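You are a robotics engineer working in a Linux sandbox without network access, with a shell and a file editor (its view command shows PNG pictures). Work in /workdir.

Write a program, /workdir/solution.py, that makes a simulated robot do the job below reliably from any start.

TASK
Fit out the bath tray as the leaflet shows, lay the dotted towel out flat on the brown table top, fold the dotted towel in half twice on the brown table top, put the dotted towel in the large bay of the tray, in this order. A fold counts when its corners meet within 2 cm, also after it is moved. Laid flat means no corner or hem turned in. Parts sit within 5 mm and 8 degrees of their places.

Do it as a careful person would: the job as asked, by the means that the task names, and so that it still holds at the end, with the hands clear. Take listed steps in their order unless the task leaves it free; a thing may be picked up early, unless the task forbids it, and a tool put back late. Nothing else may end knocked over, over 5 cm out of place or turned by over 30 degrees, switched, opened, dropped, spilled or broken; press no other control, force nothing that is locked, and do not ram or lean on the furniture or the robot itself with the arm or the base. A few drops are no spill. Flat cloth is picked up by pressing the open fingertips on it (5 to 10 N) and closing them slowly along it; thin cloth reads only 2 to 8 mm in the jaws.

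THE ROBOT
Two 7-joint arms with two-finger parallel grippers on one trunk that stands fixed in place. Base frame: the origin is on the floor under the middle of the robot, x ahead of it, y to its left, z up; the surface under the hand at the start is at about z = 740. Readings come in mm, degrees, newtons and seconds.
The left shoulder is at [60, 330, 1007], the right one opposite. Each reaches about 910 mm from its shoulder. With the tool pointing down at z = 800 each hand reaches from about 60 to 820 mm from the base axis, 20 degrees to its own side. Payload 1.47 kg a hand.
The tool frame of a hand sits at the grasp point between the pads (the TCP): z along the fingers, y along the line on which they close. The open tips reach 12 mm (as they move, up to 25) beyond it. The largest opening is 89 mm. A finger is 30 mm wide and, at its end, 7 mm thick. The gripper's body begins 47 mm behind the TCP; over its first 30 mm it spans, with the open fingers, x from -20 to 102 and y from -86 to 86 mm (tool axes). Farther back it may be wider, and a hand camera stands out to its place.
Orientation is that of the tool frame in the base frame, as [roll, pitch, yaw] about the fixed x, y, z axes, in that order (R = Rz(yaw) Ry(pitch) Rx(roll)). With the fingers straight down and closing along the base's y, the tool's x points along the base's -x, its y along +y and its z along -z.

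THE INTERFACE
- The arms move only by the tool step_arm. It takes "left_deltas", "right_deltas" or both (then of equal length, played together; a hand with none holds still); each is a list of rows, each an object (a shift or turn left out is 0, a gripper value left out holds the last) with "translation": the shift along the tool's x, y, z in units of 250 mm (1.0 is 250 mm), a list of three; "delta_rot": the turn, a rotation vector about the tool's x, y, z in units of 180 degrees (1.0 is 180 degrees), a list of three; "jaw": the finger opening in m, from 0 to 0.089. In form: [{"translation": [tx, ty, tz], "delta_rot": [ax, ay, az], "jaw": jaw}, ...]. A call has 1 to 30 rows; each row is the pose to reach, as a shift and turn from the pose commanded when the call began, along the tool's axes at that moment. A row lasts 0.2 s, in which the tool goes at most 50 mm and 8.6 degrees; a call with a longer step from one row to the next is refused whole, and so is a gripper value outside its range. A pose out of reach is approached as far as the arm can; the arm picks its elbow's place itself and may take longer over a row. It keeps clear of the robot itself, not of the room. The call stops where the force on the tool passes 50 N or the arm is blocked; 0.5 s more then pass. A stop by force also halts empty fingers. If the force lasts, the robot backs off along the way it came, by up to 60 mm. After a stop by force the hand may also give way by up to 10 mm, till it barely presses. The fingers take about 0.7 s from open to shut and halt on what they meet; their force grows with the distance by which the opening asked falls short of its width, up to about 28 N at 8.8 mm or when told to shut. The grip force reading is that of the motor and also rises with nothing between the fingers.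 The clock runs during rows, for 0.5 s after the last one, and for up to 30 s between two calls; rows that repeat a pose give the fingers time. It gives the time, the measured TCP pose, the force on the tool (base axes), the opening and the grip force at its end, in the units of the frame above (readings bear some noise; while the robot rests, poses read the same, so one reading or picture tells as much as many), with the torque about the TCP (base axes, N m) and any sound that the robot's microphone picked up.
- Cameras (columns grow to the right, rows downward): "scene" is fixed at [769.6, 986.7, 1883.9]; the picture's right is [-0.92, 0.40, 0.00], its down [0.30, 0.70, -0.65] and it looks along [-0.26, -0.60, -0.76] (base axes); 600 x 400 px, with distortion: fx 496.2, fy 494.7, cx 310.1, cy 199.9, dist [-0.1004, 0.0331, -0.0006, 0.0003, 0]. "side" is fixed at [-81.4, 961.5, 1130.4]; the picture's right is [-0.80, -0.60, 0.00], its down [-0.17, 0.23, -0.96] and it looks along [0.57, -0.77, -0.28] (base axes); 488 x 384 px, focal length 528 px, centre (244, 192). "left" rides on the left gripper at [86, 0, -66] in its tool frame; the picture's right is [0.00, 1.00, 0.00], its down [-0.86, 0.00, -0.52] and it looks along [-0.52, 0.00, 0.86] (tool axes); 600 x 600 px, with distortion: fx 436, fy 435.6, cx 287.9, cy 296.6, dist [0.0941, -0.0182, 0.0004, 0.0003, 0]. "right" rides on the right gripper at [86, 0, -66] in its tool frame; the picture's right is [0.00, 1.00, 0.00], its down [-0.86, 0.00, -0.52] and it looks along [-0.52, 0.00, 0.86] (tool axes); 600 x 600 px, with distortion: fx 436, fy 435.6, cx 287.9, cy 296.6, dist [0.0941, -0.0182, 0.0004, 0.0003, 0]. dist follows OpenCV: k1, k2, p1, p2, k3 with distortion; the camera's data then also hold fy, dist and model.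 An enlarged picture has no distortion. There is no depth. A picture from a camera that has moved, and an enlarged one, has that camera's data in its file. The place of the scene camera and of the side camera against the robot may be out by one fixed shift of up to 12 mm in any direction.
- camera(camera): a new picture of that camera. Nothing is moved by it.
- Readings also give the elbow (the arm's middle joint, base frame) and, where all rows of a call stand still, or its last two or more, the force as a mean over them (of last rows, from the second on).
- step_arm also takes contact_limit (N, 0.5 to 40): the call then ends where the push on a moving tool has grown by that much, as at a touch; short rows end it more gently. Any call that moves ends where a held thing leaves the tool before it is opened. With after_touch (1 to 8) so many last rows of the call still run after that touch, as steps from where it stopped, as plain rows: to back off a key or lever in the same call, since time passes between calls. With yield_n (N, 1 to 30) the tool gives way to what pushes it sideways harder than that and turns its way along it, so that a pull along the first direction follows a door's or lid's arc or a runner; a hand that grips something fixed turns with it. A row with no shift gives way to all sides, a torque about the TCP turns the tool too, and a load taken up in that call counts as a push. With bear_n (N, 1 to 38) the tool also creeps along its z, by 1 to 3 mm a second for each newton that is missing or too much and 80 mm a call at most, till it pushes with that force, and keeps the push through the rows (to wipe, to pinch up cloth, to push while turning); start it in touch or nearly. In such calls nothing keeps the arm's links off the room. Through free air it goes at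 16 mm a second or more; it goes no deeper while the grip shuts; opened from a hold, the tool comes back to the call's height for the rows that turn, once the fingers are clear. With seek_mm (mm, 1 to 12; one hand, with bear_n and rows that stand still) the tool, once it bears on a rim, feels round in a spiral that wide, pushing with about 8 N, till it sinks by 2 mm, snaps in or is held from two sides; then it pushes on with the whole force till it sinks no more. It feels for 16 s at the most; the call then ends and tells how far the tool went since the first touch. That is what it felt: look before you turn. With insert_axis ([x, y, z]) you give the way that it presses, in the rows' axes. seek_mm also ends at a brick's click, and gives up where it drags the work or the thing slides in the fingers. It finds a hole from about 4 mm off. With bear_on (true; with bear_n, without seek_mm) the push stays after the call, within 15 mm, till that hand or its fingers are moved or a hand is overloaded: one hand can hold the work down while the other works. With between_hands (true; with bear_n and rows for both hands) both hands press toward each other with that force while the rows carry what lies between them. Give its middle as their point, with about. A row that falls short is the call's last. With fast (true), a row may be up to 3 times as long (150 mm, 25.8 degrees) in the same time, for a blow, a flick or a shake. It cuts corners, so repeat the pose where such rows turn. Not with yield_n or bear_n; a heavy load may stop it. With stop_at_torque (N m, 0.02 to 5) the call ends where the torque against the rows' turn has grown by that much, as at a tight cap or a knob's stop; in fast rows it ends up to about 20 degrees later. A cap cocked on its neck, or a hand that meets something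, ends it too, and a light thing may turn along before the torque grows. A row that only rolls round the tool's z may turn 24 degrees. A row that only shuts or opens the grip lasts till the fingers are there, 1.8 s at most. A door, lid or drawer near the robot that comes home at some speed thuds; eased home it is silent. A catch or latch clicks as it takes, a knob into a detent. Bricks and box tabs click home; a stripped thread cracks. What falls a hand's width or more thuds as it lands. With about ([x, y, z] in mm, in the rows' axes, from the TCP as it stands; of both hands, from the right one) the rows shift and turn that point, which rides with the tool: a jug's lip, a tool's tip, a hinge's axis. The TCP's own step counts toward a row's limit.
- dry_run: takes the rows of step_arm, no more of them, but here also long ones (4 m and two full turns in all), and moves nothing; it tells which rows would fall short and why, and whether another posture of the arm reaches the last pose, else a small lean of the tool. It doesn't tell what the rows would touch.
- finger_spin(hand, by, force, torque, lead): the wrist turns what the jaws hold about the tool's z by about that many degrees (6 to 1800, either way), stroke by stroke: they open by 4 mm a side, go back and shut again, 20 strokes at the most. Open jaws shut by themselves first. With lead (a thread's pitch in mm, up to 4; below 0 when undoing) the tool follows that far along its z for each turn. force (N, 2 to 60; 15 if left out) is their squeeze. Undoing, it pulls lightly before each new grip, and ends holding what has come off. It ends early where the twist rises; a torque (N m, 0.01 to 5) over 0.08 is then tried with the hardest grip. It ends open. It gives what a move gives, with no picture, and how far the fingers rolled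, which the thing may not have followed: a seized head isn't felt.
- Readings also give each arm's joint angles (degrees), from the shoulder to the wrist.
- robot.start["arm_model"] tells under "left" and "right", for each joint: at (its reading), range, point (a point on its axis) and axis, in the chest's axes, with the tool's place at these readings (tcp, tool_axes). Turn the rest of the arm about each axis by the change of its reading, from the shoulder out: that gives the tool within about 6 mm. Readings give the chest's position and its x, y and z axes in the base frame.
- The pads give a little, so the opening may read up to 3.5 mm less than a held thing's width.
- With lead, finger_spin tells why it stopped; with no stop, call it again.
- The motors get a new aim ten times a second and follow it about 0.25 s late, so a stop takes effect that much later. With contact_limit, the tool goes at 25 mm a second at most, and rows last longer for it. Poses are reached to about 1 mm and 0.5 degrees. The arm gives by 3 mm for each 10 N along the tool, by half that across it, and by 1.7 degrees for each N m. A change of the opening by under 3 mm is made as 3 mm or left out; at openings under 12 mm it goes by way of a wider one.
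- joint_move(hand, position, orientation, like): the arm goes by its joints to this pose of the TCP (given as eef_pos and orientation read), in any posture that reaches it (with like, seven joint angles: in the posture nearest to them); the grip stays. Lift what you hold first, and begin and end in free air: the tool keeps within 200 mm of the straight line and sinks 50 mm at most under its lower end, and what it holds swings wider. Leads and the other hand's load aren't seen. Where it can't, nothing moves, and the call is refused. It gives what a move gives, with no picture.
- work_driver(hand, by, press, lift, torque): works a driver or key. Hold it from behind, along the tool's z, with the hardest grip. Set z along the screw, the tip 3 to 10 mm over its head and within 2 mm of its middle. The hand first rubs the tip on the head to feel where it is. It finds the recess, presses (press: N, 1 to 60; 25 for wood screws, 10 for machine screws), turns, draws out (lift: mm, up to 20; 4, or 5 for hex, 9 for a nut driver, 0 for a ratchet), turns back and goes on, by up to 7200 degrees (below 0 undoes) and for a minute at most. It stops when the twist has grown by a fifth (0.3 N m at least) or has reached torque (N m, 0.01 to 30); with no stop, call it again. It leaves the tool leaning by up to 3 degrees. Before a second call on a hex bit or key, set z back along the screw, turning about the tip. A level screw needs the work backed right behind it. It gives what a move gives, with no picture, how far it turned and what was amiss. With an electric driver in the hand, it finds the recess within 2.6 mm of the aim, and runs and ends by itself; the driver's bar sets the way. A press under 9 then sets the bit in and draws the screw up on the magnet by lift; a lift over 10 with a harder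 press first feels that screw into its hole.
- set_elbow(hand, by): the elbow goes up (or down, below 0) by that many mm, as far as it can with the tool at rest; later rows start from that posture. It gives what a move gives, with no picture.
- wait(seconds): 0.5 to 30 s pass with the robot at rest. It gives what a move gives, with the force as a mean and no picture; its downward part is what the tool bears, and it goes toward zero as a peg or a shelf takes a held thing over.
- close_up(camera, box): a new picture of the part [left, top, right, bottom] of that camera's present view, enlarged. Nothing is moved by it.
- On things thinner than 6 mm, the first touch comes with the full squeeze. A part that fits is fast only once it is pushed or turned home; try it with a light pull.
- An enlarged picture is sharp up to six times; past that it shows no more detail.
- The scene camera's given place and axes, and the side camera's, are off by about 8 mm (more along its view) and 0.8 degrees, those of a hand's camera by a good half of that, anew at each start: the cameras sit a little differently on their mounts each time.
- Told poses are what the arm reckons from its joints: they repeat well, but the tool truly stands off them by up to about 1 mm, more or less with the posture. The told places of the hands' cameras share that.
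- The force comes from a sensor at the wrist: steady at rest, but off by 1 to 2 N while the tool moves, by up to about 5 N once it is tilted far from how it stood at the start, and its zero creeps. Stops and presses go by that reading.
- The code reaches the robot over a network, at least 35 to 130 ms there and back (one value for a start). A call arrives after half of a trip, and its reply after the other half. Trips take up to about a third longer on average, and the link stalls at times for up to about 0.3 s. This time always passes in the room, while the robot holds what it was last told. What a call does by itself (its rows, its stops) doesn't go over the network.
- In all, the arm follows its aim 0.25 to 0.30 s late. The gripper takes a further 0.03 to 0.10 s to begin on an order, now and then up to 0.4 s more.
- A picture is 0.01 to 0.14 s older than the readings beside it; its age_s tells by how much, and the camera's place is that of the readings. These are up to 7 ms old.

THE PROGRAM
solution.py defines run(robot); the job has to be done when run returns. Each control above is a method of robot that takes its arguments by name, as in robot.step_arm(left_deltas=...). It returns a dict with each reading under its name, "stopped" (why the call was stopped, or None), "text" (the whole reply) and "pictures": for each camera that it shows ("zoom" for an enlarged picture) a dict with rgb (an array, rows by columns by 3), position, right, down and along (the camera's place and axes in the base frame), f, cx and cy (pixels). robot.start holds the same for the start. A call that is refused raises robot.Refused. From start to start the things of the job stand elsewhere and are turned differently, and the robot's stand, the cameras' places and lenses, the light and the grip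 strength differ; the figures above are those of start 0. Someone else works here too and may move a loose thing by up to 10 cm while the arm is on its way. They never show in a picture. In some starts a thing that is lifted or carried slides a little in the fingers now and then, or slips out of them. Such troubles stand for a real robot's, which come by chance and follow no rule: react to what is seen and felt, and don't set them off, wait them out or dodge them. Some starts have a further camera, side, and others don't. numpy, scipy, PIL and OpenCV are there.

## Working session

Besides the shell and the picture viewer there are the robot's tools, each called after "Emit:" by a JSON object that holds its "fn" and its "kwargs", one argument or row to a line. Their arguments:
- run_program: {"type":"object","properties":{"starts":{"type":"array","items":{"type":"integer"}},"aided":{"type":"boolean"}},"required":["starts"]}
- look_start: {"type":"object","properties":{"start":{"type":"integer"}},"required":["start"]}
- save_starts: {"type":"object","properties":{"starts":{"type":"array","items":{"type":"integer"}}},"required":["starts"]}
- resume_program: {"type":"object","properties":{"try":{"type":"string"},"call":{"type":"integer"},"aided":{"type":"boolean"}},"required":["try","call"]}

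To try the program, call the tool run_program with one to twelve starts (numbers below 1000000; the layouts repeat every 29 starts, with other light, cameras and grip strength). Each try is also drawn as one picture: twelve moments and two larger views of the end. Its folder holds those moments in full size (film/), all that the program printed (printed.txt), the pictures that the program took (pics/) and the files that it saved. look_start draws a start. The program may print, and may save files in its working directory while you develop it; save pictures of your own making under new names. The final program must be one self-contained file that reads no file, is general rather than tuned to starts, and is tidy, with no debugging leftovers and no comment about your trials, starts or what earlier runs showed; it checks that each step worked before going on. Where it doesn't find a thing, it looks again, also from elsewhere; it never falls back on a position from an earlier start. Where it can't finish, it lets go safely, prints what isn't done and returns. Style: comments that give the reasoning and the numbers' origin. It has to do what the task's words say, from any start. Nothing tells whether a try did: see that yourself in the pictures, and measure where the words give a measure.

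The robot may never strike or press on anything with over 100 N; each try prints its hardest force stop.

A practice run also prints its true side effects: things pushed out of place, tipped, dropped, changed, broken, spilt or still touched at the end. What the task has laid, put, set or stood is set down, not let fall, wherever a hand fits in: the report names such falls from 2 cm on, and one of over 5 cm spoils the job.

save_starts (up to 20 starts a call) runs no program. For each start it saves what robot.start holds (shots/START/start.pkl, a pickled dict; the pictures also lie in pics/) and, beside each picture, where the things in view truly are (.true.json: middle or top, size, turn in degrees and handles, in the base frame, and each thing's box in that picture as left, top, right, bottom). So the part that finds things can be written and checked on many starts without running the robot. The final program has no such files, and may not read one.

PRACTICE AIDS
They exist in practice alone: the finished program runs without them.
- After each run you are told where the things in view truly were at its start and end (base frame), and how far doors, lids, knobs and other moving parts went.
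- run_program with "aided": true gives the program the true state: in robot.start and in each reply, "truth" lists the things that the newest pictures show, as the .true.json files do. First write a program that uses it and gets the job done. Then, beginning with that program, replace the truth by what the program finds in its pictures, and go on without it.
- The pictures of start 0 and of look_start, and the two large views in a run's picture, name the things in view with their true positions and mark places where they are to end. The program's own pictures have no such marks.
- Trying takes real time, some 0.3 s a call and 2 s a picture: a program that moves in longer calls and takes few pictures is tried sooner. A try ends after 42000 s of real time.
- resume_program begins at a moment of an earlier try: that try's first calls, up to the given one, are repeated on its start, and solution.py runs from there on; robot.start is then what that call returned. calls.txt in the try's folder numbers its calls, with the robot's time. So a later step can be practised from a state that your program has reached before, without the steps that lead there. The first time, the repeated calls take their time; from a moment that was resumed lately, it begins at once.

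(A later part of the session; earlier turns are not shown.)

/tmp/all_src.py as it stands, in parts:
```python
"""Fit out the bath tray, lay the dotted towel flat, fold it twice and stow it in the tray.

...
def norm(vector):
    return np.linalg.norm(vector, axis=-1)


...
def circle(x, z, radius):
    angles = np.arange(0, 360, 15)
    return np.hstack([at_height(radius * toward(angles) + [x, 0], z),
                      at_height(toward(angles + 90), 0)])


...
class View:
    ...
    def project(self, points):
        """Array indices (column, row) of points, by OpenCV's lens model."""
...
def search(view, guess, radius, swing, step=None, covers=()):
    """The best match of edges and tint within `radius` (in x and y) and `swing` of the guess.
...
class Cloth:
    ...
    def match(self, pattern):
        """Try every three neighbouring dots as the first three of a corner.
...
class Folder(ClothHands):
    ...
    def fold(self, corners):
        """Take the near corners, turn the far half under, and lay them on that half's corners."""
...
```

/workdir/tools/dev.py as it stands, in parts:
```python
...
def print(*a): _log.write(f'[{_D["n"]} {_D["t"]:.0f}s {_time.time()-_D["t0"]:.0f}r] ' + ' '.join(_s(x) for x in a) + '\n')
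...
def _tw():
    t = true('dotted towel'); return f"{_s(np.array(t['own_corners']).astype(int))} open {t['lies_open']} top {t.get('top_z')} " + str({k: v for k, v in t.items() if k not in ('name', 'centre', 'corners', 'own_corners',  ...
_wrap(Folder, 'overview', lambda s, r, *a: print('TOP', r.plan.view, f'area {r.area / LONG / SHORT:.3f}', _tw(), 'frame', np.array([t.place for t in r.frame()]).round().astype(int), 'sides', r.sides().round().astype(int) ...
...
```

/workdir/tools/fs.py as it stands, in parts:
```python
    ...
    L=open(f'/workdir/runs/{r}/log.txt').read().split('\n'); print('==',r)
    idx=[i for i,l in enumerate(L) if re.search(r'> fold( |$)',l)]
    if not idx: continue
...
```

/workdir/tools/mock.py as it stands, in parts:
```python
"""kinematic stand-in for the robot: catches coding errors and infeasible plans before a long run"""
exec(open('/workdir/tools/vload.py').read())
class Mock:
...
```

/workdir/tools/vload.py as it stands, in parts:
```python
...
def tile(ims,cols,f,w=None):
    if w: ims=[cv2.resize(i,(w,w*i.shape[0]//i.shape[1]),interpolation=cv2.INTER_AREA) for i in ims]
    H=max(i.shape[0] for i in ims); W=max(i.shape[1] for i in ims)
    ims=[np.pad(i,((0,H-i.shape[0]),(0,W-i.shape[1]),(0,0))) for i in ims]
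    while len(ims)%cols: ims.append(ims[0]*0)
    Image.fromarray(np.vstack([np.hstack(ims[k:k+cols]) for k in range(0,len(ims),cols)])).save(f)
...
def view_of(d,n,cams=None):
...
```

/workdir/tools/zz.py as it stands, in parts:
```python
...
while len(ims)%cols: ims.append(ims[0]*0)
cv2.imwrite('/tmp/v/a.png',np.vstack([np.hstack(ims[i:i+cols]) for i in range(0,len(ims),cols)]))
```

```bash
cd /workdir && for s in 270 271 272 277 283 287 288 290 295; do echo "== $s"; python3 - <<EOF
import re,ast
L=open('/workdir/runs/047_start$s/log.txt').read().split('\n')
on=0
for i,l in enumerate(L):
    if re.search(r'> fold \[',l) or re.search(r'> spread \[',l): on=1; o=l[:5]+('F' if 'fold' in l else 'T')
    if not on: continue
    if '> take_by_faces' in l: o+=' from '+' '.join(re.findall(r'<pt (-?\d+,-?\d+)',l)[:4])
    if 'look ' in l: o+=' v'+l.split('view')[1]
    if ' side ' in l:
        c=ast.literal_eval(re.search(r'(\[\[.*\]\])',l).group(1)); c=sorted(sorted(c,key=lambda p:p[0])[:2],key=lambda p:p[1]); last=c; o+=' '+re.search(r'side (\S+)',l).group(1)
    m=re.search(r'step_ l16 .*?w([\d.]+) .*r16 .*?w([\d.]+)',l) or re.search(r'step_ r16 .*?w([\d.]+) .*l16 .*?w([\d.]+)',l)
    if m and '] [' not in l and 'side' in L[i-2]+L[i-3]: print(o,'true',[(p[0],p[1],p[2]-740) for p in last],'w',m.groups()); on=0
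    if 'Trying' in l: on=0
EOF
done
```

```text
== 270
[266 F from 398,-71 391,341 365,-51 365,341 v54 [364.9,-70.8] v55 [364.9,340.1] true [(376, -69, -22), (364, 339, -3)] w ('1.5', '2.0')
[372 F from 395,-51 401,354 365,-31 365,354 v68 [364.9,-53.1] v69 [364.9,353.4] true [(371, -53, -22), (368, 350, -14)] w ('1.2', '2.4')
[711 F from 402,-62 407,347 365,-42 365,347 v113 [364.9,-61.8] v114 [364.9,342.6] true [(370, -61, -19), (370, 343, -15)] w ('2.0', '2.0')
== 271
[253 F from 252,57 262,470 215,77 215,470 v52 [215.0,55.9] v53 [215.0,468.0] true [(216, 58, -15), (219, 462, -13)] w ('1.6', '2.4')
[354 F from 256,51 253,463 215,71 215,463 v66 [215.0,51.6] v67 [215.0,463.8] true [(223, 53, -23), (216, 457, -12)] w ('1.6', '0.0')
[383 F from 233,52 217,459 215,72 215,459 v70 [215.0,55.4] v71 [215.0,462.4] true [(234, 57, -47), (216, 453, -18)] w ('1.6', '0.0')
[410 T from 242,54 213,461 215,73 215,462 v73 [215.0,54.1] v74 [215.0,469.3] true [(231, 64, -71), (217, 459, -15)] w ('0.3', '0.0')
[559 F from 260,45 254,455 215,65 215,455 v91 [215.0,43.8] v92 [215.0,454.6] true [(216, 46, -15), (214, 449, -9)] w ('1.1', '2.4')
== 272
[801 T from 437,-91 415,319 365,-67 365,324 v224 [364.8,-81.1] v225 [364.8,326.0] true [(372, -81, -27), (370, 327, -19)] w ('2.1', '2.1')
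[846 F from 432,-84 404,327 365,-64 365,327 v229 [364.8,-81.2] v230 [364.8,328.8] true [(388, -71, -23), (372, 328, -14)] w ('2.1', '1.6')
== 277
[268 F from 253,46 248,457 217,66 217,457 v52 [216.9,48.6] v53 [216.9,457.3] true [(220, 49, -18), (219, 457, -20)] w ('1.5', '2.5')
[653 T from 285,22 251,417 217,70 217,446 v108 [216.9,36.2] v109 [216.9,447.8] true [(247, 35, 1), (215, 439, 7)] w ('2.1', '0.0')
[681 T from 251,32 221,443 217,62 217,454 v111 [216.9,49.7] v112 [216.9,464.1] true [(231, 52, -27), (222, 447, 7)] w ('2.1', '0.0')
[879 T from 233,46 221,455 217,66 217,455 v136 [216.9,45.6] v137 [216.9,456.9] true [(248, 56, -42), (226, 457, -26)] w ('2.1', '0.0')
[1001F from 256,43 252,455 217,63 217,455 v149 [216.9,46.8] v150 [216.9,458.7] true [(231, 46, -21), (213, 447, -6)] w ('1.1', '2.5')
== 283
[253 F from 405,-70 395,338 365,-50 365,338 v53 [364.8,-68.7] v54 [364.8,334.2] true [(367, -69, -19), (373, 339, -15)] w ('2.1', '2.1')
[775 T from 429,-112 407,297 365,-66 365,324 v130 [364.8,-84.2] v131 [364.8,325.9] true [(365, -82, -17), (364, 323, 6)] w ('1.5', '2.1')
[812 F from 427,-97 376,311 365,-67 365,324 v135 [364.8,-83.0] v136 [364.8,330.0] true [(366, -65, -5), (373, 327, -12)] w ('2.1', '2.1')
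== 287
[281 F from 342,-1 296,406 266,34 266,424 v59 [266.2,21.8] v60 [266.2,423.7] true [(264, 22, -11), (272, 427, -8)] w ('2.0', '2.0')
[415 F from 300,32 294,443 266,52 266,443 v81 [266.2,31.8] v82 [266.2,442.6] true [(268, 34, -15), (279, 441, -28)] w ('2.0', '2.0')
[592 F from 309,21 295,435 266,41 266,435 v108 [266.2,21.7] v109 [266.2,434.6] true [(266, 32, -11), (270, 434, -15)] w ('2.0', '1.6')
== 288
[230 F from 320,26 327,439 267,46 267,439 v49 [267.0,27.7] v50 [267.0,434.8] true [(274, 28, -19), (264, 432, -6)] w ('2.0', '2.0')
[420 F from 321,48 344,461 267,67 267,461 v78 [267.0,46.4] v79 [267.0,456.5] true [(267, 47, -7), (270, 452, -13)] w ('2.5', '2.0')
[725 F from 327,24 333,431 267,44 267,431 v122 [267.0,24.8] v123 [267.0,430.0] true [(276, 24, -20), (263, 424, -6)] w ('2.0', '2.8')
== 290
[305 F from 313,26 316,438 267,46 267,438 v62 [266.7,28.2] v63 [266.7,437.7] true [(263, 28, -11), (273, 436, -22)] w ('1.9', '1.9')
[519 F from 318,4 304,417 267,32 267,425 v94 [266.7,13.3] v95 [266.7,427.8] true [(271, 16, -15), (269, 427, -17)] w ('1.9', '1.9')
[726 T from 277,45 272,448 267,65 267,448 v124 [266.7,37.6] v125 [266.7,450.8] true [(282, 49, -28), (272, 447, -27)] w ('2.4', '2.4')
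== 295
[534 F from 372,11 355,415 313,31 313,416 v91 [313.5,15.2] v92 [313.5,420.1] true [(322, 18, -23), (327, 419, -27)] w ('2.1', '0.0')
[563 T from 335,15 340,420 313,35 313,420 v95 [313.5,11.4] v96 [313.5,420.3] true [(323, 18, -43), (333, 420, -57)] w ('2.3', '2.3')
[590 T from 390,9 396,425 313,29 313,425 v98 [313.5,12.4] v99 [313.5,421.2] true [(327, 12, -24), (318, 420, -16)] w ('2.1', '8.1')
[617 F from 353,14 356,425 313,34 313,425 v101 [313.5,17.1] v102 [313.5,423.6] true [(329, 15, -29), (328, 425, -28)] w ('2.3', '0.0')
[795 T from 434,-64 373,342 313,4 313,394 v126 [313.5,-3.1] v127 [313.5,400.1] true [(335, -5, -29), (318, 401, -10)] w ('2.1', '2.9')
[823 T from 396,-27 345,383 313,2 313,395 v129 [313.5,-7.3] v130 [313.5,399.9] true [(331, -6, -29), (329, 397, -22)] w ('8.8', '0.0')
[850 T from 336,-8 333,400 313,12 313,400 v132 [313.5,-5.4] v133 [313.5,402.9] true [(341, -3, -47), (342, 399, -39)] w ('2.3', '2.9')
[879 T from 399,-11 380,400 313,9 313,401 v135 [313.5,-5.9] v136 [313.5,402.4] true [(334, -6, -23), (327, 402, -23)] w ('2.1', '2.1')
[906 F from 370,-9 348,403 313,11 313,403 v138 [313.5,-4.7] v139 [313.5,404.5] true [(330, -4, -29), (320, 404, -19)] w ('2.1', '0.0')
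```

```bash
cd /workdir && cat /tmp/t3.out; cat > tools/mv.py <<'EOF'
#!/usr/bin/env python3
"""mv.py cols w run:view ...  raw views from several runs, with true corners marked"""
exec(open('/workdir/tools/vload.py').read())
ims=[]
for a in sys.argv[3:]:
    r,n=a.split(':'); r=r if '_' in r else os.environ.get('RUN','047')+'_start'+r
    v=view_of(r,int(n)); im=v.rgb.astype(np.uint8).copy()
    t=v.raw.get('dotted towel')
    if t and not os.environ.get('NOMARK'):
        for k,p in enumerate(v.project(np.array(t['own_corners'],float))):
            if abs(p).max()<2000: cv2.circle(im,tuple(int(x) for x in p),7,[(255,0,0),(0,200,0),(255,0,255),(255,160,0)][k],2)
    cv2.putText(im,a,(5,22),0,.8,(0,255,0),2); ims.append(im)
tile(ims,int(sys.argv[1]),'/tmp/v/a.png',int(sys.argv[2]))
EOF
python3 tools/mv.py 4 380 271:53 271:67 277:109 277:150 270:55 270:69 295:92 295:139 283:54 287:60 288:50 290:63
```

```text
036_start174 soap 1.25 1.15 1.13 | soap  1.25 1.10 1.02 0.96 | green 1.13 0.81 | orang 0.82 0.74 0.45 | white 0.91 0.69!
035_start148 soap 1.23 1.20 1.04 | soap  1.03 1.02 | green 0.99 0.71 0.44 | orang 1.04 0.70 | white 1.17 0.82 0.62! 0.54!
035_start155 soap 1.16 0.91 | soap  1.25 1.21 | green 1.08 0.90 | orang 0.89 0.81 | white 0.89 0.67! 0.59!
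036_start176 soap 1.27 1.16 0.77 | soap  1.16 | green 0.87 0.48 | orang 0.82 0.67 | white 1.08 0.85 0.66!
036_start177 soap 1.13! 1.06 1.04! | soap  1.08 1.03 | green 0.97 0.68 | orang 1.02 0.75 0.43 | white 1.22 0.83 0.67! 0.56!
047_start295 soap 1.31 1.25 1.17 | soap  1.22 1.20 | green 1.14 1.01 0.93 | orang 0.96 0.92 0.89 | white 1.27 1.13 0.73!
038_start235 soap 1.15 1.01 0.95 | soap  1.06 1.01 | green 1.00 0.81 0.44 | orang 1.11 0.77 0.47 0.43 | white 1.20 0.94 0.53!
038_start246 soap 1.22 1.17 | soap  1.19 1.14 1.14 | green 1.09 0.82 0.59 | orang 0.99 0.88 0.86 | white 1.21 0.90 0.55!
035_start153 soap 1.28 1.22 | soap  1.20 1.12 | green 0.88 0.81 | orang 1.00 0.95 0.45 | white 1.32 1.15 0.89 0.78!
047_start290 soap 1.29 1.19 1.17 | soap  1.18 1.17 1.11 0.80 | green 1.19 0.80 | orang 0.88 0.87 | white 1.11 0.66! 0.59!
035_start171 soap 1.19 1.17 1.05 0.84 | soap  1.21 1.02 0.97 | green 1.13 0.82 0.75 | orang 1.18 0.79 0.51 | white 1.20 1.01 0.52!
036_start184 soap 1.19 0.97 | soap  1.26 1.25 | green 1.11 0.90 | orang 0.92 0.84 | white 0.83 0.64! 0.53!
```

View /tmp/v/a.png

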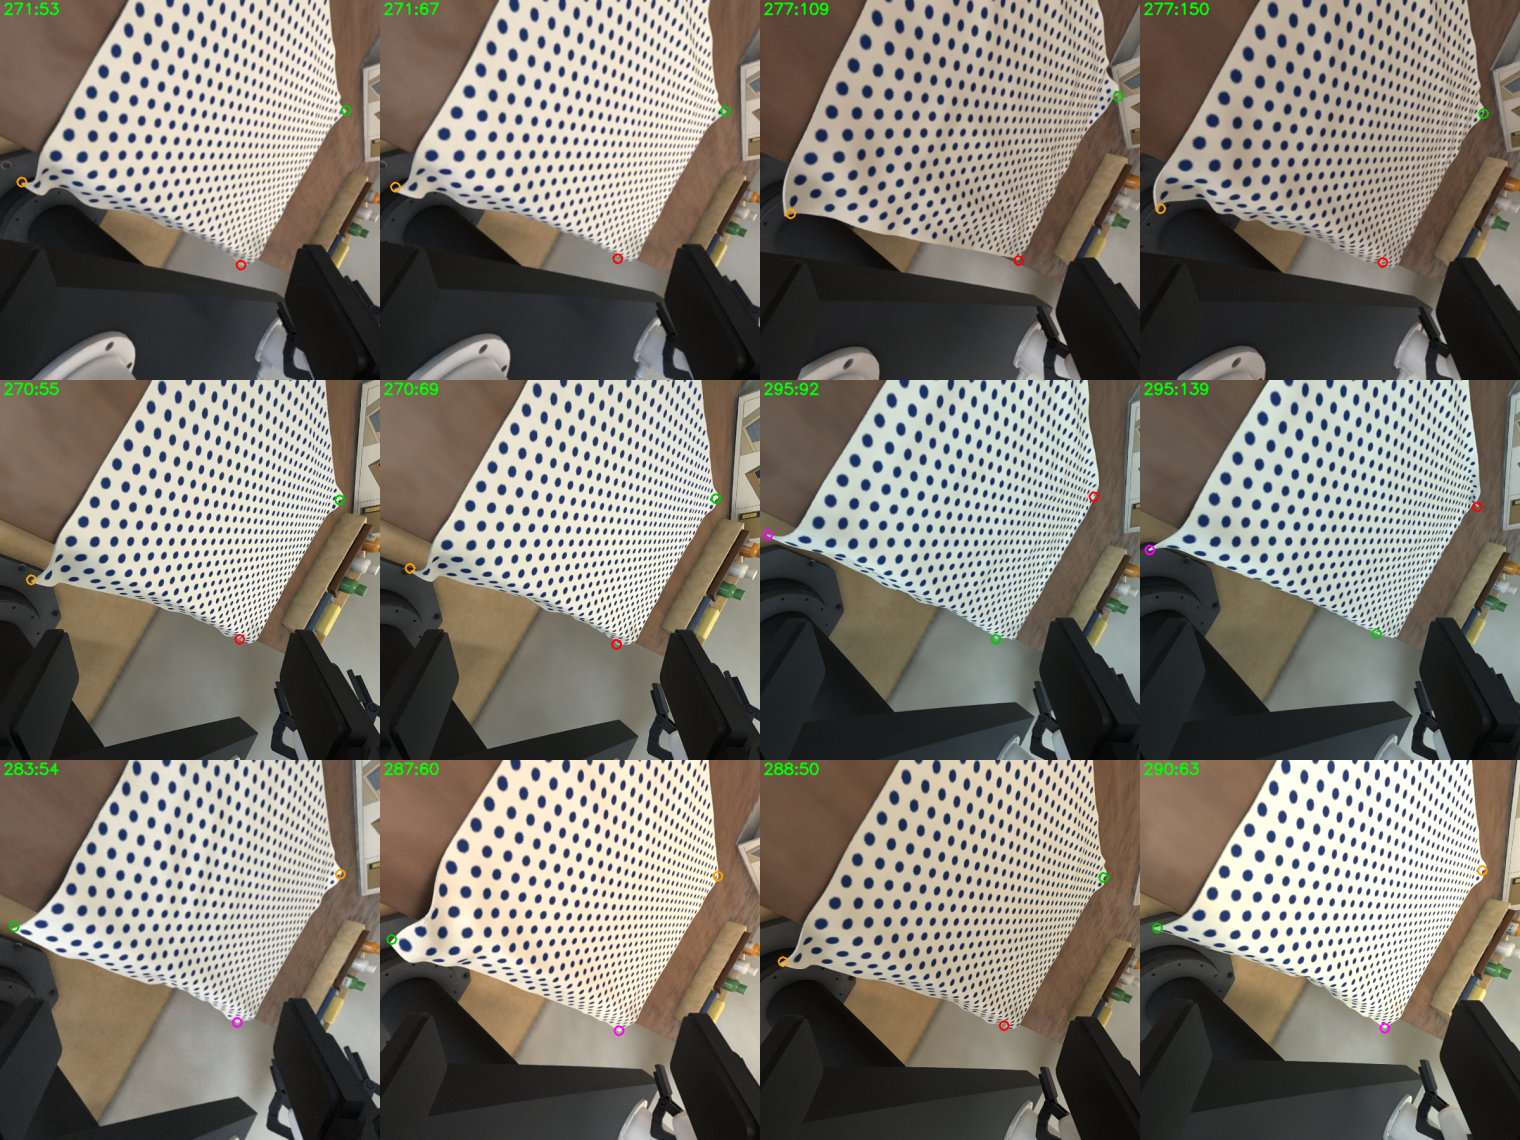

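```bash
cd /workdir && python3 tools/dh.py 047_start270 700 1100 | cut -c1-420; python3 tools/dh.py 047_start271 585 760 | cut -c1-400; grep -n "PEEK\|> stow\|> inspect\|> swivel\|> slide\|look " runs/047_start270/log.txt | awk -F'[][ ]' '$2>=775' | cut -d: -f2- | cut -c1-170 | head -50
```

```text
ROOM [717.9,-56.5] [3.0,100.0]
[703] v111 1.00 401,-63|710,-51^14|721,312|409,347 [325,314,411,400] [2,2,18,8] >iron
[711] v112 1.01 402,-62|719,-60^12|724,318|409,346 [324,316,409,403] [2,2,6,4] >fold >faces4545 >slide held 367,-52^24|676,-60^12|681,322|369,324^15 stray[-4.6,-1.6] stray[0.5,-6.4] >fold_again
[742] v122 0.51 418,-47^11|416,-49^10|419,333|421,340^11 [158,151,404,414] [4,6,2,2] >faces45 >slide side 372,-46|370,-44^-6|423,335|426,342^12 >takep held 385,-43^29|378,-41^26|425,325|428,333^12 stray[5.6,-24.4] >iron >stow
[785] v135 0.25 447,57^20|443,49^20|442,38|442,52^14 [165,153,200,204] [2,3,2,1] >swivel >stow
[794] v136 0.25 619,71^21|612,74^22|600,77|614,76^16 [203,202,164,154] [2,1,0,3] >faces45 >slide side 560,70^21|552,73^22|541,76|555,75^16 held 559,70^22|550,74^21|540,76|554,75^16 >inspect
[813] v140 0.23 479,-379|483,-301|479,-280^11|393,-344 [302,311,134,122] [19,73,45,1] >slide >inspect
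[820] v141 0.24 488,-377|521,-294|514,-273^12|416,-328^43 [388,367,155,124] [138,120,10,1] >slide >inspect
[829] v143 0.22 493,-377|534,-289|527,-268^10|453,-329^31 [291,333,148,119] [62,117,12,2]
ROOM [574.0,63.0] [9.0,320.4] >fold_again
[593] v100 0.52 296,59|275,51|260,459|264,440^13 [157,158,409,414] [2,1,0,3] >faces45 >slide side 237,61|226,60^-14|271,465|272,445^13 >takep held 257,66^26|229,61^26|267,455|268,435^13 stray[-8.2,-18.4] >iron >stow
[637] v113 0.27 318,47^21|278,34^28|279,67|282,48^11 [165,159,212,206] [0,3,3,3] >swivel >stow
[647] v114 0.27 461,11^17|444,46^26|476,45|458,42 [206,210,164,159] [3,1,3,3] >faces35 >slide side 410,12^17|393,47^26|426,45|407,43^10 held 403,12^17|385,46^27|421,45|402,43^10 >inspect
[668] v118 0.28 332,-375^12|371,-344|312,-359^11|329,-362^11 [215,226,161,162] [1,9,7,2]
[776 1674s 4450r]   look right view133
[776 1674s 4450r] PEEK out [[446,55,758],[444,48,759],[441,37,744],[442,50,752]] {}
[778 1676s 4453r]   look right view134
[778 1676s 4453r] PEEK let [[446,55,758],[444,48,759],[441,37,744],[442,50,752]] {}
[783 1692s 4480r] > stow
[785 1694s 4482r]   look left view135
[785 1694s 4483r] > swivel [522.2,-38.4] [522.2,-1.5] 92.6 747.6
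[791 1713s 4517r] > stow
[794 1721s 4523r]   look left view136
[797 1728s 4529r]   look right view137
[797 1728s 4530r] > slide {right:<pt 469,-4 a1 s1.00 f1.0>} {right:[[-60.1,0.0]]} 747.6 0
[804 1745s 4560r]   look right view138
[807 1753s 4595r]   look right view139
[807 1753s 4595r] PEEK held [[559,70,762],[550,74,761],[540,76,746],[554,75,756]] {right:[390,-5,743]}
[811 1766s 4667r] > inspect
[813 1770s 4671r]   look right view140
[813 1770s 4672r] > slide {right:<pt 499,-330 a0 s1.00 f1.0>} {right:[[41.9,0.1]]} 753.6
[818 1780s 4710r] > inspect
[820 1784s 4713r]   look right view141
[820 1784s 4714r] > slide {right:<pt 511,-332 a0 s1.00 f1.0>} {right:[[29.9,2.1]]} 753.6
[825 1795s 4752r] > inspect
[827 1798s 4756r]   look right view142
[829 1801s 4759r]   look right view143
```

```bash
cd /workdir && awk -F'[][ ]' '$2>=804 && $2<=812' runs/047_start270/log.txt | cut -c1-200; python3 tools/mv.py 4 380 270:135 270:136 270:139 270:140 271:113 271:117 271:118 270:142
```

```text
[804 1745s 4560r]   look right view138
[804 1745s 4560r]   side [361.9,76.8] [0.0,0.0] [[560,70,761],[552,73,762],[541,76,746],[555,75,756]]
[805 1749s 4569r]   . step_ r15 [413.2,-4.1,788.0,-88.7,44.9,1.3] F[-0.3,-0.7,0.7] w88.7 g0 q[50,16,1,138,-100,33,51]
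[806 1753s 4593r]   . step_ r16 [372.8,-5.1,765.4,-88.6,45.0,0.9] F[-0.3,-1.1,1.0] w10.4 g27 q[53,17,4,141,-100,37,57]
[806 1753s 4593r] > take
[807 1753s 4595r]   look right view139
[807 1753s 4595r] PEEK held [[559,70,762],[550,74,761],[540,76,746],[554,75,756]] {right:[390,-5,743]}
[808 1760s 4639r]   . step_ r30 [445.1,-335.7,953.3,-89.9,0.0,-0.3] F[-0.5,-0.6,0.8] w10.0 g26 q[12,-16,-12,135,-4,60,-88]
[809 1763s 4656r]   . step_ r11 [644.0,-333.8,810.2,-89.9,-14.5,0.2] F[-1.3,-0.8,1.3] w10.0 g26 q[6,44,-10,78,7,73,-94]
[810 1764s 4661r]   . step_ r1 [643.4,-333.9,808.9,-89.9,-14.7,0.2] F[-0.9,-0.6,0.7] w26.0 g0 q[6,44,-10,78,7,73,-94]
[811 1766s 4667r]   . step_ r6 [662.2,-336.4,876.7,-89.9,-15.1,0.2] F[-0.8,-0.7,0.6] w26.0 g0 q[5,46,-9,64,6,86,-94]
[811 1766s 4667r] > inspect
[812 1770s 4670r]   . step_ r17 [499.7,-328.3,1039.8,-180.0,20.9,-0.4] F[-0.4,-0.9,0.7] w88.7 g0 q[15,-24,-13,134,-9,48,7]
```

View /tmp/v/a.png

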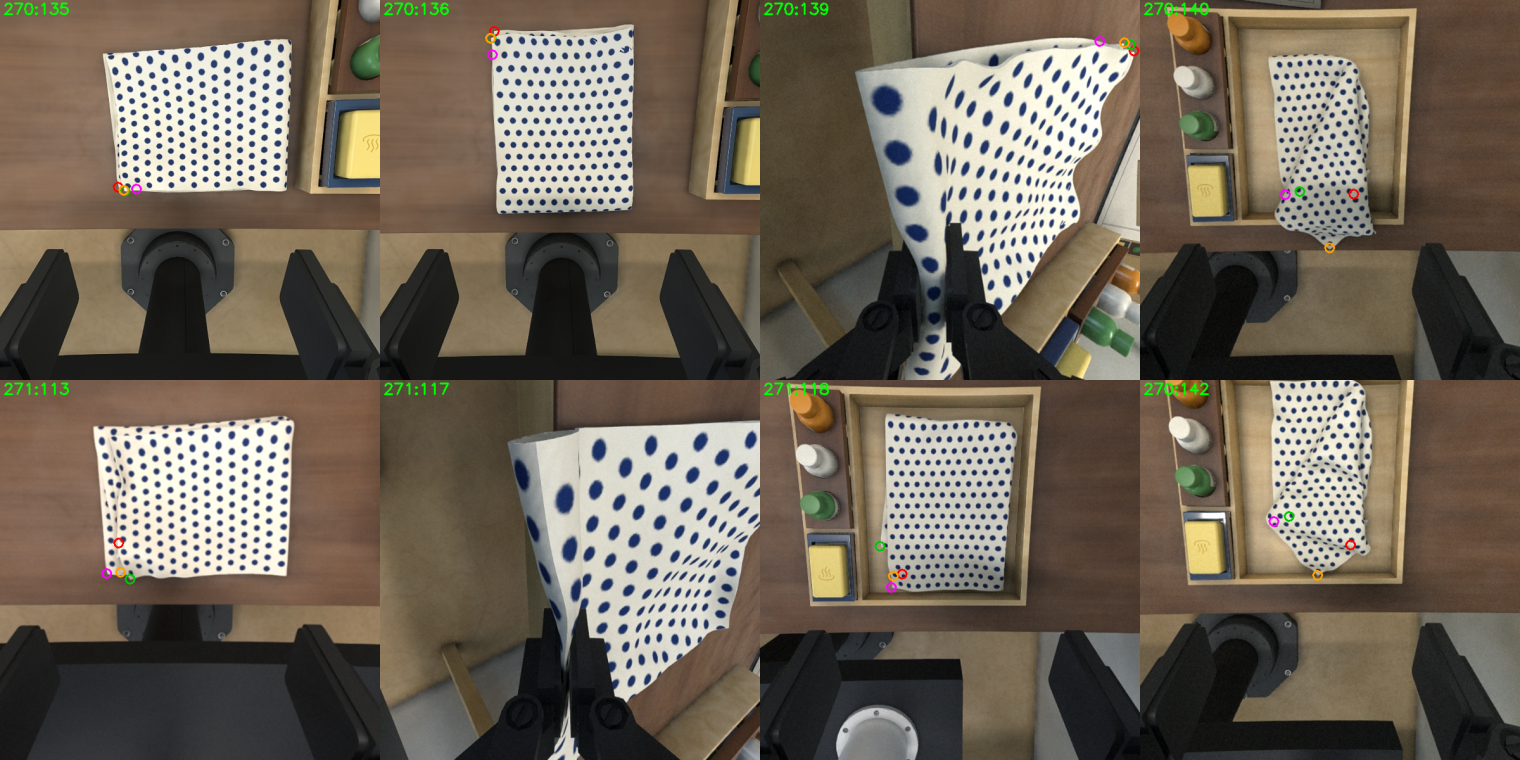

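```bash
cd /workdir && awk -F'[][ ]' '$2>=203 && $2<=303' runs/047_start295/log.txt | grep -v "step_\|set_e\|joint" | cut -c1-330 | head -40; sed -n 1,200p tools/dev.py | grep -n "STRETCHED\|TOP\|took" | cut -c1-420
```

```text
[203 411s 639r]   look left view46
[203 411s 639r] TOP view46 area 0.218 [[603,-34,741],[717,-81,748],[509,-25,756],[437,-36,741]] open 0.21 top 802.0  frame [[288,-209],[282,68],[748,-82],[706,6]] sides [477,429,276,97] blunt [222,187,30,14] tips [<C- 438,-37 a-5 s0.99 f1.0>,<pt 718,-81 a157 s0.19 f1.0>,<pt 526,-124 a83 s0.13 f1.0>,<pt 524,40 a-77 s0.08 f1.0>]
[203 411s 639r] > take left:[<C- 438,-37 a-5 s0.99 f1.0>,-1] 46 right:[<pt 689,9 a-129 s0.06 f1.0>,1] 46
[205 416s 643r]   look left view47
[205 416s 643r] > close_on left:[<C- 439,-35 a-5 s1.00 f1.0>,-1] 46
[207 419s 646r]   . stopped: stopped in row 7 (left hand): the force on the tool changed by as much as was asked; the c
[209 423s 661r] PINCHED {left:2.3}
[212 430s 692r]   look right view48
[212 430s 692r] > close_on right:[<pt 689,9 a-129 s0.06 f1.0>,1] 46
[214 436s 717r]   . stopped: stopped in row 12 (right hand): the force on the tool changed by as much as was asked; the
[218 440s 742r] PINCHED {right:46.0}
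[220 442s 750r]   look right view49
[220 442s 750r] > close_on right:[<pt 677,-15 a-138 s0.10 f1.0>,1] 46
[223 448s 785r]   . stopped: stopped in row 13 (right hand): the force on the tool changed by as much as was asked; the
[225 451s 801r]   . stopped: stopped in row 4 (right hand): the force on the tool changed by as much as was asked; the 
[227 456s 840r] PINCHED {right:8.3}
[229 467s 906r]   . stopped: stopped in row 20 (left hand): the force on the tool changed by as much as was asked; the 
[229 467s 906r] STRETCHED 318.9 {left:2.3,right:3.1}
[229 467s 906r] > lay_open 318.9
[230 472s 930r] > let_go left [0.0,1.0]
[232 476s 952r]   . stopped: stopped in row 9 (left hand): the force on the tool changed by as much as was asked; the c
[233 478s 961r] > let_go right [-0.0,-1.0]
[236 483s 976r] > spread
[240 491s 983r]   look left view50
[242 494s 986r]   look left view51
[242 494s 986r] TOP view51 area 0.360 [[448,139,750],[521,-18,741],[657,175,772],[689,157,763]] open 0.35 top 790.0  frame [[510,9],[451,140],[615,-125],[738,249]] sides [171,307,144,394] blunt [0,1,115,23] tips [<C- 448,138 a-15 s1.00 f1.0>,<pt 528,-28 a84 s0.24 f1.0>,<pt 741,222 a-157 s0.23 f1.0>,<pt 683,5 a152 s0.16 f1.0>]
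[242 494s 987r] > take right:[<C- 448,138 a-15 s1.00 f1.0>,1] 46 left:[<pt 741,222 a-157 s0.23 f1.0>,-1] 46
[245 502s 993r]   look right view52
[245 502s 993r] > close_on right:[<C- 449,139 a-18 s0.97 f1.0>,1] 46
[247 506s 998r]   . stopped: stopped in row 7 (right hand): the force on the tool changed by as much as was asked; the 
[249 511s 1015r] PINCHED {right:2.1}
[251 515s 1030r]   look left view53
[251 515s 1030r] > close_on left:[<pt 727,233 a-142 s0.30 f1.0>,-1] 46
[254 520s 1051r]   . stopped: stopped in row 13 (left hand): the force on the tool changed by as much as was asked; the 
[256 523s 1060r]   . stopped: stopped in row 3 (left hand): the force on the tool changed by as much as was asked; the c
[258 528s 1083r] PINCHED {left:2.3}
[260 535s 1119r]   . stopped: stopped in row 13 (right hand): the force on the tool changed by as much as was asked; the
[260 535s 1119r] STRETCHED 299.2 {right:2.1,left:2.3}
[260 535s 1119r] > lay_open 299.2
[261 540s 1139r] > let_go left [0.0,1.0]
76:_wrap(Folder, 'overview', lambda s, r, *a: print('TOP', r.plan.view, f'area {r.area / LONG / SHORT:.3f}', _tw(), 'frame', np.array([t.place for t in r.frame()]).round().astype(int), 'sides', r.sides().round().astype(int), 'blunt', [round(t.missing) for t in r.frame()], 'tips', r.tips()[:4]), True)
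78:_wrap(Folder, 'stretch', lambda s, r: print('STRETCHED', r, {h: s.cell.opening(h) for h in s.holds}), True)
```

```bash
cd /workdir && cat > tools/sp.py <<'EOF'
#!/usr/bin/env python3
"""sp.py glob..: one line per run of the spreading rounds: held points (C=corner seen, p=outline point; corner no./distance), span, action, area"""
import sys,re,ast,glob,numpy as np
from collections import Counter,defaultdict
stats=defaultdict(list)
for g in sys.argv[1:]:
  for d in sorted(glob.glob(f'/workdir/runs/{g}')):
    out='';C=None;held={};cur=None;prev='heap'
    for l in open(d+'/log.txt'):
        s=l.split('] ',1)[-1].strip()
        if s.startswith('TOP'):
            m=re.search(r'area ([\d.]+) (\[\[.*?\]\])',s)
            if not m: continue
            C=np.array(ast.literal_eval(m.group(2))); a=float(m.group(1))
            if cur: out+=f'{cur}={a:.2f} '; stats[key].append(a); cur=None
        elif s.startswith('> close_on') and C is not None:
            m=re.search(r'(left|right):\[<(C|pt)\S* (-?\d+),(-?\d+)',s); p=np.array([int(m.group(3)),int(m.group(4))]); dd=np.linalg.norm(C[:,:2]-p,axis=1)
            held[m.group(1)]=(m.group(2)[0],dd.argmin(),dd.min())
        elif s.startswith('STRETCHED'):
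            span=float(s.split()[1]); cur=''.join(f'{t}{k if e<35 else "x"}' for t,k,e in (held.get(h,('?',0,99)) for h in ('left','right')))+f':{span:.0f}'
            ks=[held.get(h,('?',0,99)) for h in ('left','right')]
            rel='xx' if all(k[2]>=35 for k in ks) else 'cx' if any(k[2]>=35 for k in ks) else 'diag' if (ks[0][1]-ks[1][1])%2==0 else 'long' if {ks[0][1],ks[1][1]} in ({0,1},{2,3}) else 'short'
            key=(rel,'<235' if span<235 else '235-320' if span<320 else '320-400' if span<400 else '>400')
        elif s.startswith('> draw_out'): out+=(cur or '')+'D '; cur=None
        elif re.match(r'> fold( |$)',s): out+='FOLD '; cur=None
        elif s.startswith('> unfold'): out+='UNF '
    print(d[-12:].replace('_start',':'),out[:int(__import__("os").environ.get("W",420))])
for k,v in sorted(stats.items()): print(k,len(v),'flat',sum(a>.95 for a in v),'nearly',sum(.85<a<=.95 for a in v),'mean',np.mean(v).round(2))
EOF
python3 tools/sp.py '047*' '038*'
```

```text
047:270 C3C1:440=0.58 C2C1:355=1.01 FOLD D pxp0:374=0.78 C2C1:358=1.01 FOLD D pxp0:373=0.55 pxp3:130D pxpx:358=0.51 pxp0:379=0.56 pxC1:304=0.63 p3C1:438=0.50 p2C1:337=0.38 pxp1:383=0.39 C3px:186D C3px:368=0.86 C2p1:334=1.00 FOLD 
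047:271 C3p1:440=0.58 C2p1:354=1.01 FOLD D pxp0:366=0.95 C2C1:348=1.01 FOLD FOLD UNF D D pxpx:383=0.62 C2C1:335=0.99 FOLD 
047:272 pxp1:366=0.55 p3C2:266=0.54 C0C2:441=0.45 p1C2:331=0.69 C0px:265=0.54 p1px:208D p1p3:376=0.51 C0p2:440=0.47 C0p3:360=1.01 C0p3:352=0.98 FOLD 
047:274 UNF UNF UNF UNF UNF UNF UNF UNF UNF UNF UNF UNF UNF UNF UNF UNF UNF UNF UNF UNF UNF 
047:277 pxCx:154D p0C3:343=1.02 FOLD UNF D C0C2:380=0.63 pxpx:375=0.62 C1C2:283=0.49 C0C2:441=0.45 pxC2:258=0.55 p2Cx:301=0.49 CxCx:373=0.51 C2p1:308=0.55 C3px:334=0.75 C2p1:351=1.00 UNF D D pxpx:346=0.54 p2p1:309=0.52 p3p0:332=0.98 UNF D p2px:431=0.52 C2px:440=0.57 C2C1:353=1.02 FOLD D 
047:283 pxp3:304=0.45 p0C3:332=1.01 FOLD UNF D C1p3:320=0.63 C0px:412=0.55 C0p1:242=0.54 p1C2:299=0.63 CxC2:435=0.43 CxC3:262=0.34 pxC3:425=0.42 C0C3:364=0.37 pxp3:402=0.37 UNF UNF UNF p1p3:439=0.41 C2p3:196D C2p0:441=0.54 p3p0:372=0.92 C2p1:338=1.01 C2p1:377=1.01 FOLD UNF D D p2C0:440=0.47 C3C0:361=1.00 
047:287 p1p3:439=0.61 C0p3:353=1.00 FOLD UNF D C1C2:366=1.02 FOLD UNF D D p0Cx:400=0.64 C1C2:350=1.01 FOLD UNF D pxp2:334=0.40 C1px:431=0.43 C0p3:341=0.75 C1px:271=0.50 C0px:262=0.46 p1px:403=0.47 p0C2:440=0.44 p1C2:356=0.39 C0p2:440=0.42 C3p2:196D p3px:396=0.66 C2p1:349=1.01 
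047:288 C3C1:440=0.58 C2C1:339=1.01 FOLD UNF D D pxC0:393=0.80 p2C1:358=1.02 FOLD UNF D D p2C0:440=0.53 C1C0:248=0.45 C2C0:439=0.41 UNF D UNF D pxp0:378=0.84 C2C1:347=1.00 FOLD 
047:290 pxC3:328=0.70 C0C3:348=1.01 FOLD UNF D CxC2:312=0.68 p1C2:376=0.73 p0C3:335=0.98 FOLD UNF D p0C2:346=0.66 C1C2:342=1.00 C1C2:362=1.01 UNF D pxpx:166D C0p3:347=0.47 pxC2:435=0.46 p3C2:244=0.40 pxC2:413=0.44 C0px:423=0.40 p0p1:264=0.71 UNF D 
047:292 p1p3:440=0.63 D pxC3:386=0.72 p1C2:337=1.01 FOLD FOLD FOLD UNF D C0px:354=0.39 pxC2:395=0.69 C0p3:348=1.00 FOLD FOLD FOLD UNF D pxp3:249=0.42 p0Cx:204D UNF D p1p2:396=0.45 pxp2:394=0.41 p0p3:350=0.93 p1C2:367=0.91 C0p3:346=1.01 C1C2:349=1.00 UNF D D C0px:367=0.80 
047:293 p1C3:440D pxCx:352=0.55 UNF p0C3:348=0.87 D D pxpx:376D Cxpx:412D pxpx:366D UNF UNF UNF pxpx:366D pxpx:323D UNF pxp3:388=0.38 D p0px:405D p0px:376D UNF D p0px:364D Cxpx:364=0.57 D UNF C0px:373=0.94 D 
047:295 C3px:319=0.36 pxC0:299=0.46 p2C0:441=0.47 C1C0:251=0.59 C2p0:440=0.33 p3p0:296=0.36 p3p0:305=0.56 pxp0:260=0.40 C2p0:440=0.38 p3p0:334=0.52 C2px:233D C2px:370=0.91 C3C0:364=0.98 FOLD C3C0:365=0.89 C3C0:368=1.01 FOLD UNF D pxp1:402=0.36 p2C0:172D pxp0:364=0.68 C2px:356=0.98 C2px:350=0.97 C2px:366=0.91 C2px:367=1.00 FOLD UNF D 
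038:232 pxC3:288=0.41 C0C3:364=1.02 C1C2:368=1.02 FOLD FOLD FOLD UNF D C3C0:268=0.27 
038:234 p1p3:440=0.58 C0p3:348=1.00 FOLD FOLD FOLD FOLD UNF D p2p1:337=0.93 p2C3:280=0.78 C0C3:320=0.78 p1C2:311=0.65 C0C2:440=0.51 
038:235 p1C3:440=0.59 C0C3:372=1.00 FOLD FOLD FOLD UNF UNF UNF pxpx:375=0.52 UNF UNF UNF C0C2:336=1.00 p1C2:370=1.02 FOLD 
038:236 C3C1:440=0.59 C2C1:344=1.01 C3C0:362=1.02 FOLD FOLD 
038:237 pxC3:279=0.41 p0C3:390=0.81 C1C2:374=0.97 FOLD FOLD FOLD 
038:238 pxpx:155D pxp3:288=0.41 C0p3:327=0.98 FOLD FOLD FOLD UNF D 
038:240 p3p1:440=0.52 C2p1:323=0.82 C3C0:342=1.01 FOLD FOLD UNF D pxpx:349=0.52 UNF D 
038:242 C3p1:440=0.57 C2p1:372=1.01 FOLD FOLD FOLD FOLD UNF UNF UNF pxCx:363=0.54 UNF UNF UNF C2p0:335=0.62 C2C3:253=0.48 C0C3:338=0.78 
038:243 C3p1:439=0.58 C2p1:346=1.01 p3C0:364=1.01 FOLD FOLD FOLD FOLD UNF D pxpx:355=0.49 C2C0:439=0.52 
038:245 C3p1:440=0.54 C2p1:328=0.95 p3p0:338=1.02 FOLD FOLD UNF D pxC2:179D 
038:246 C3px:310=0.33 p3px:256=0.38 pxp0:227D C3p0:352=0.97 p2C1:354=0.95 C3C0:349=0.95 
038:248 pxCx:153D p0p3:290=0.44 UNF D C3p1:440=0.47 C2p1:332=0.99 C3C0:336=0.99 
('cx', '235-320') 18 flat 0 nearly 0 mean 0.46
('cx', '320-400') 26 flat 4 nearly 4 mean 0.71
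('cx', '>400') 13 flat 0 nearly 0 mean 0.47
('diag', '320-400') 6 flat 1 nearly 0 mean 0.67
('diag', '>400') 29 flat 0 nearly 0 mean 0.51
('long', '235-320') 8 flat 0 nearly 0 mean 0.56
('short', '235-320') 9 flat 0 nearly 0 mean 0.5
('short', '320-400') 72 flat 51 nearly 8 mean 0.92
('xx', '320-400') 11 flat 0 nearly 0 mean 0.54
```

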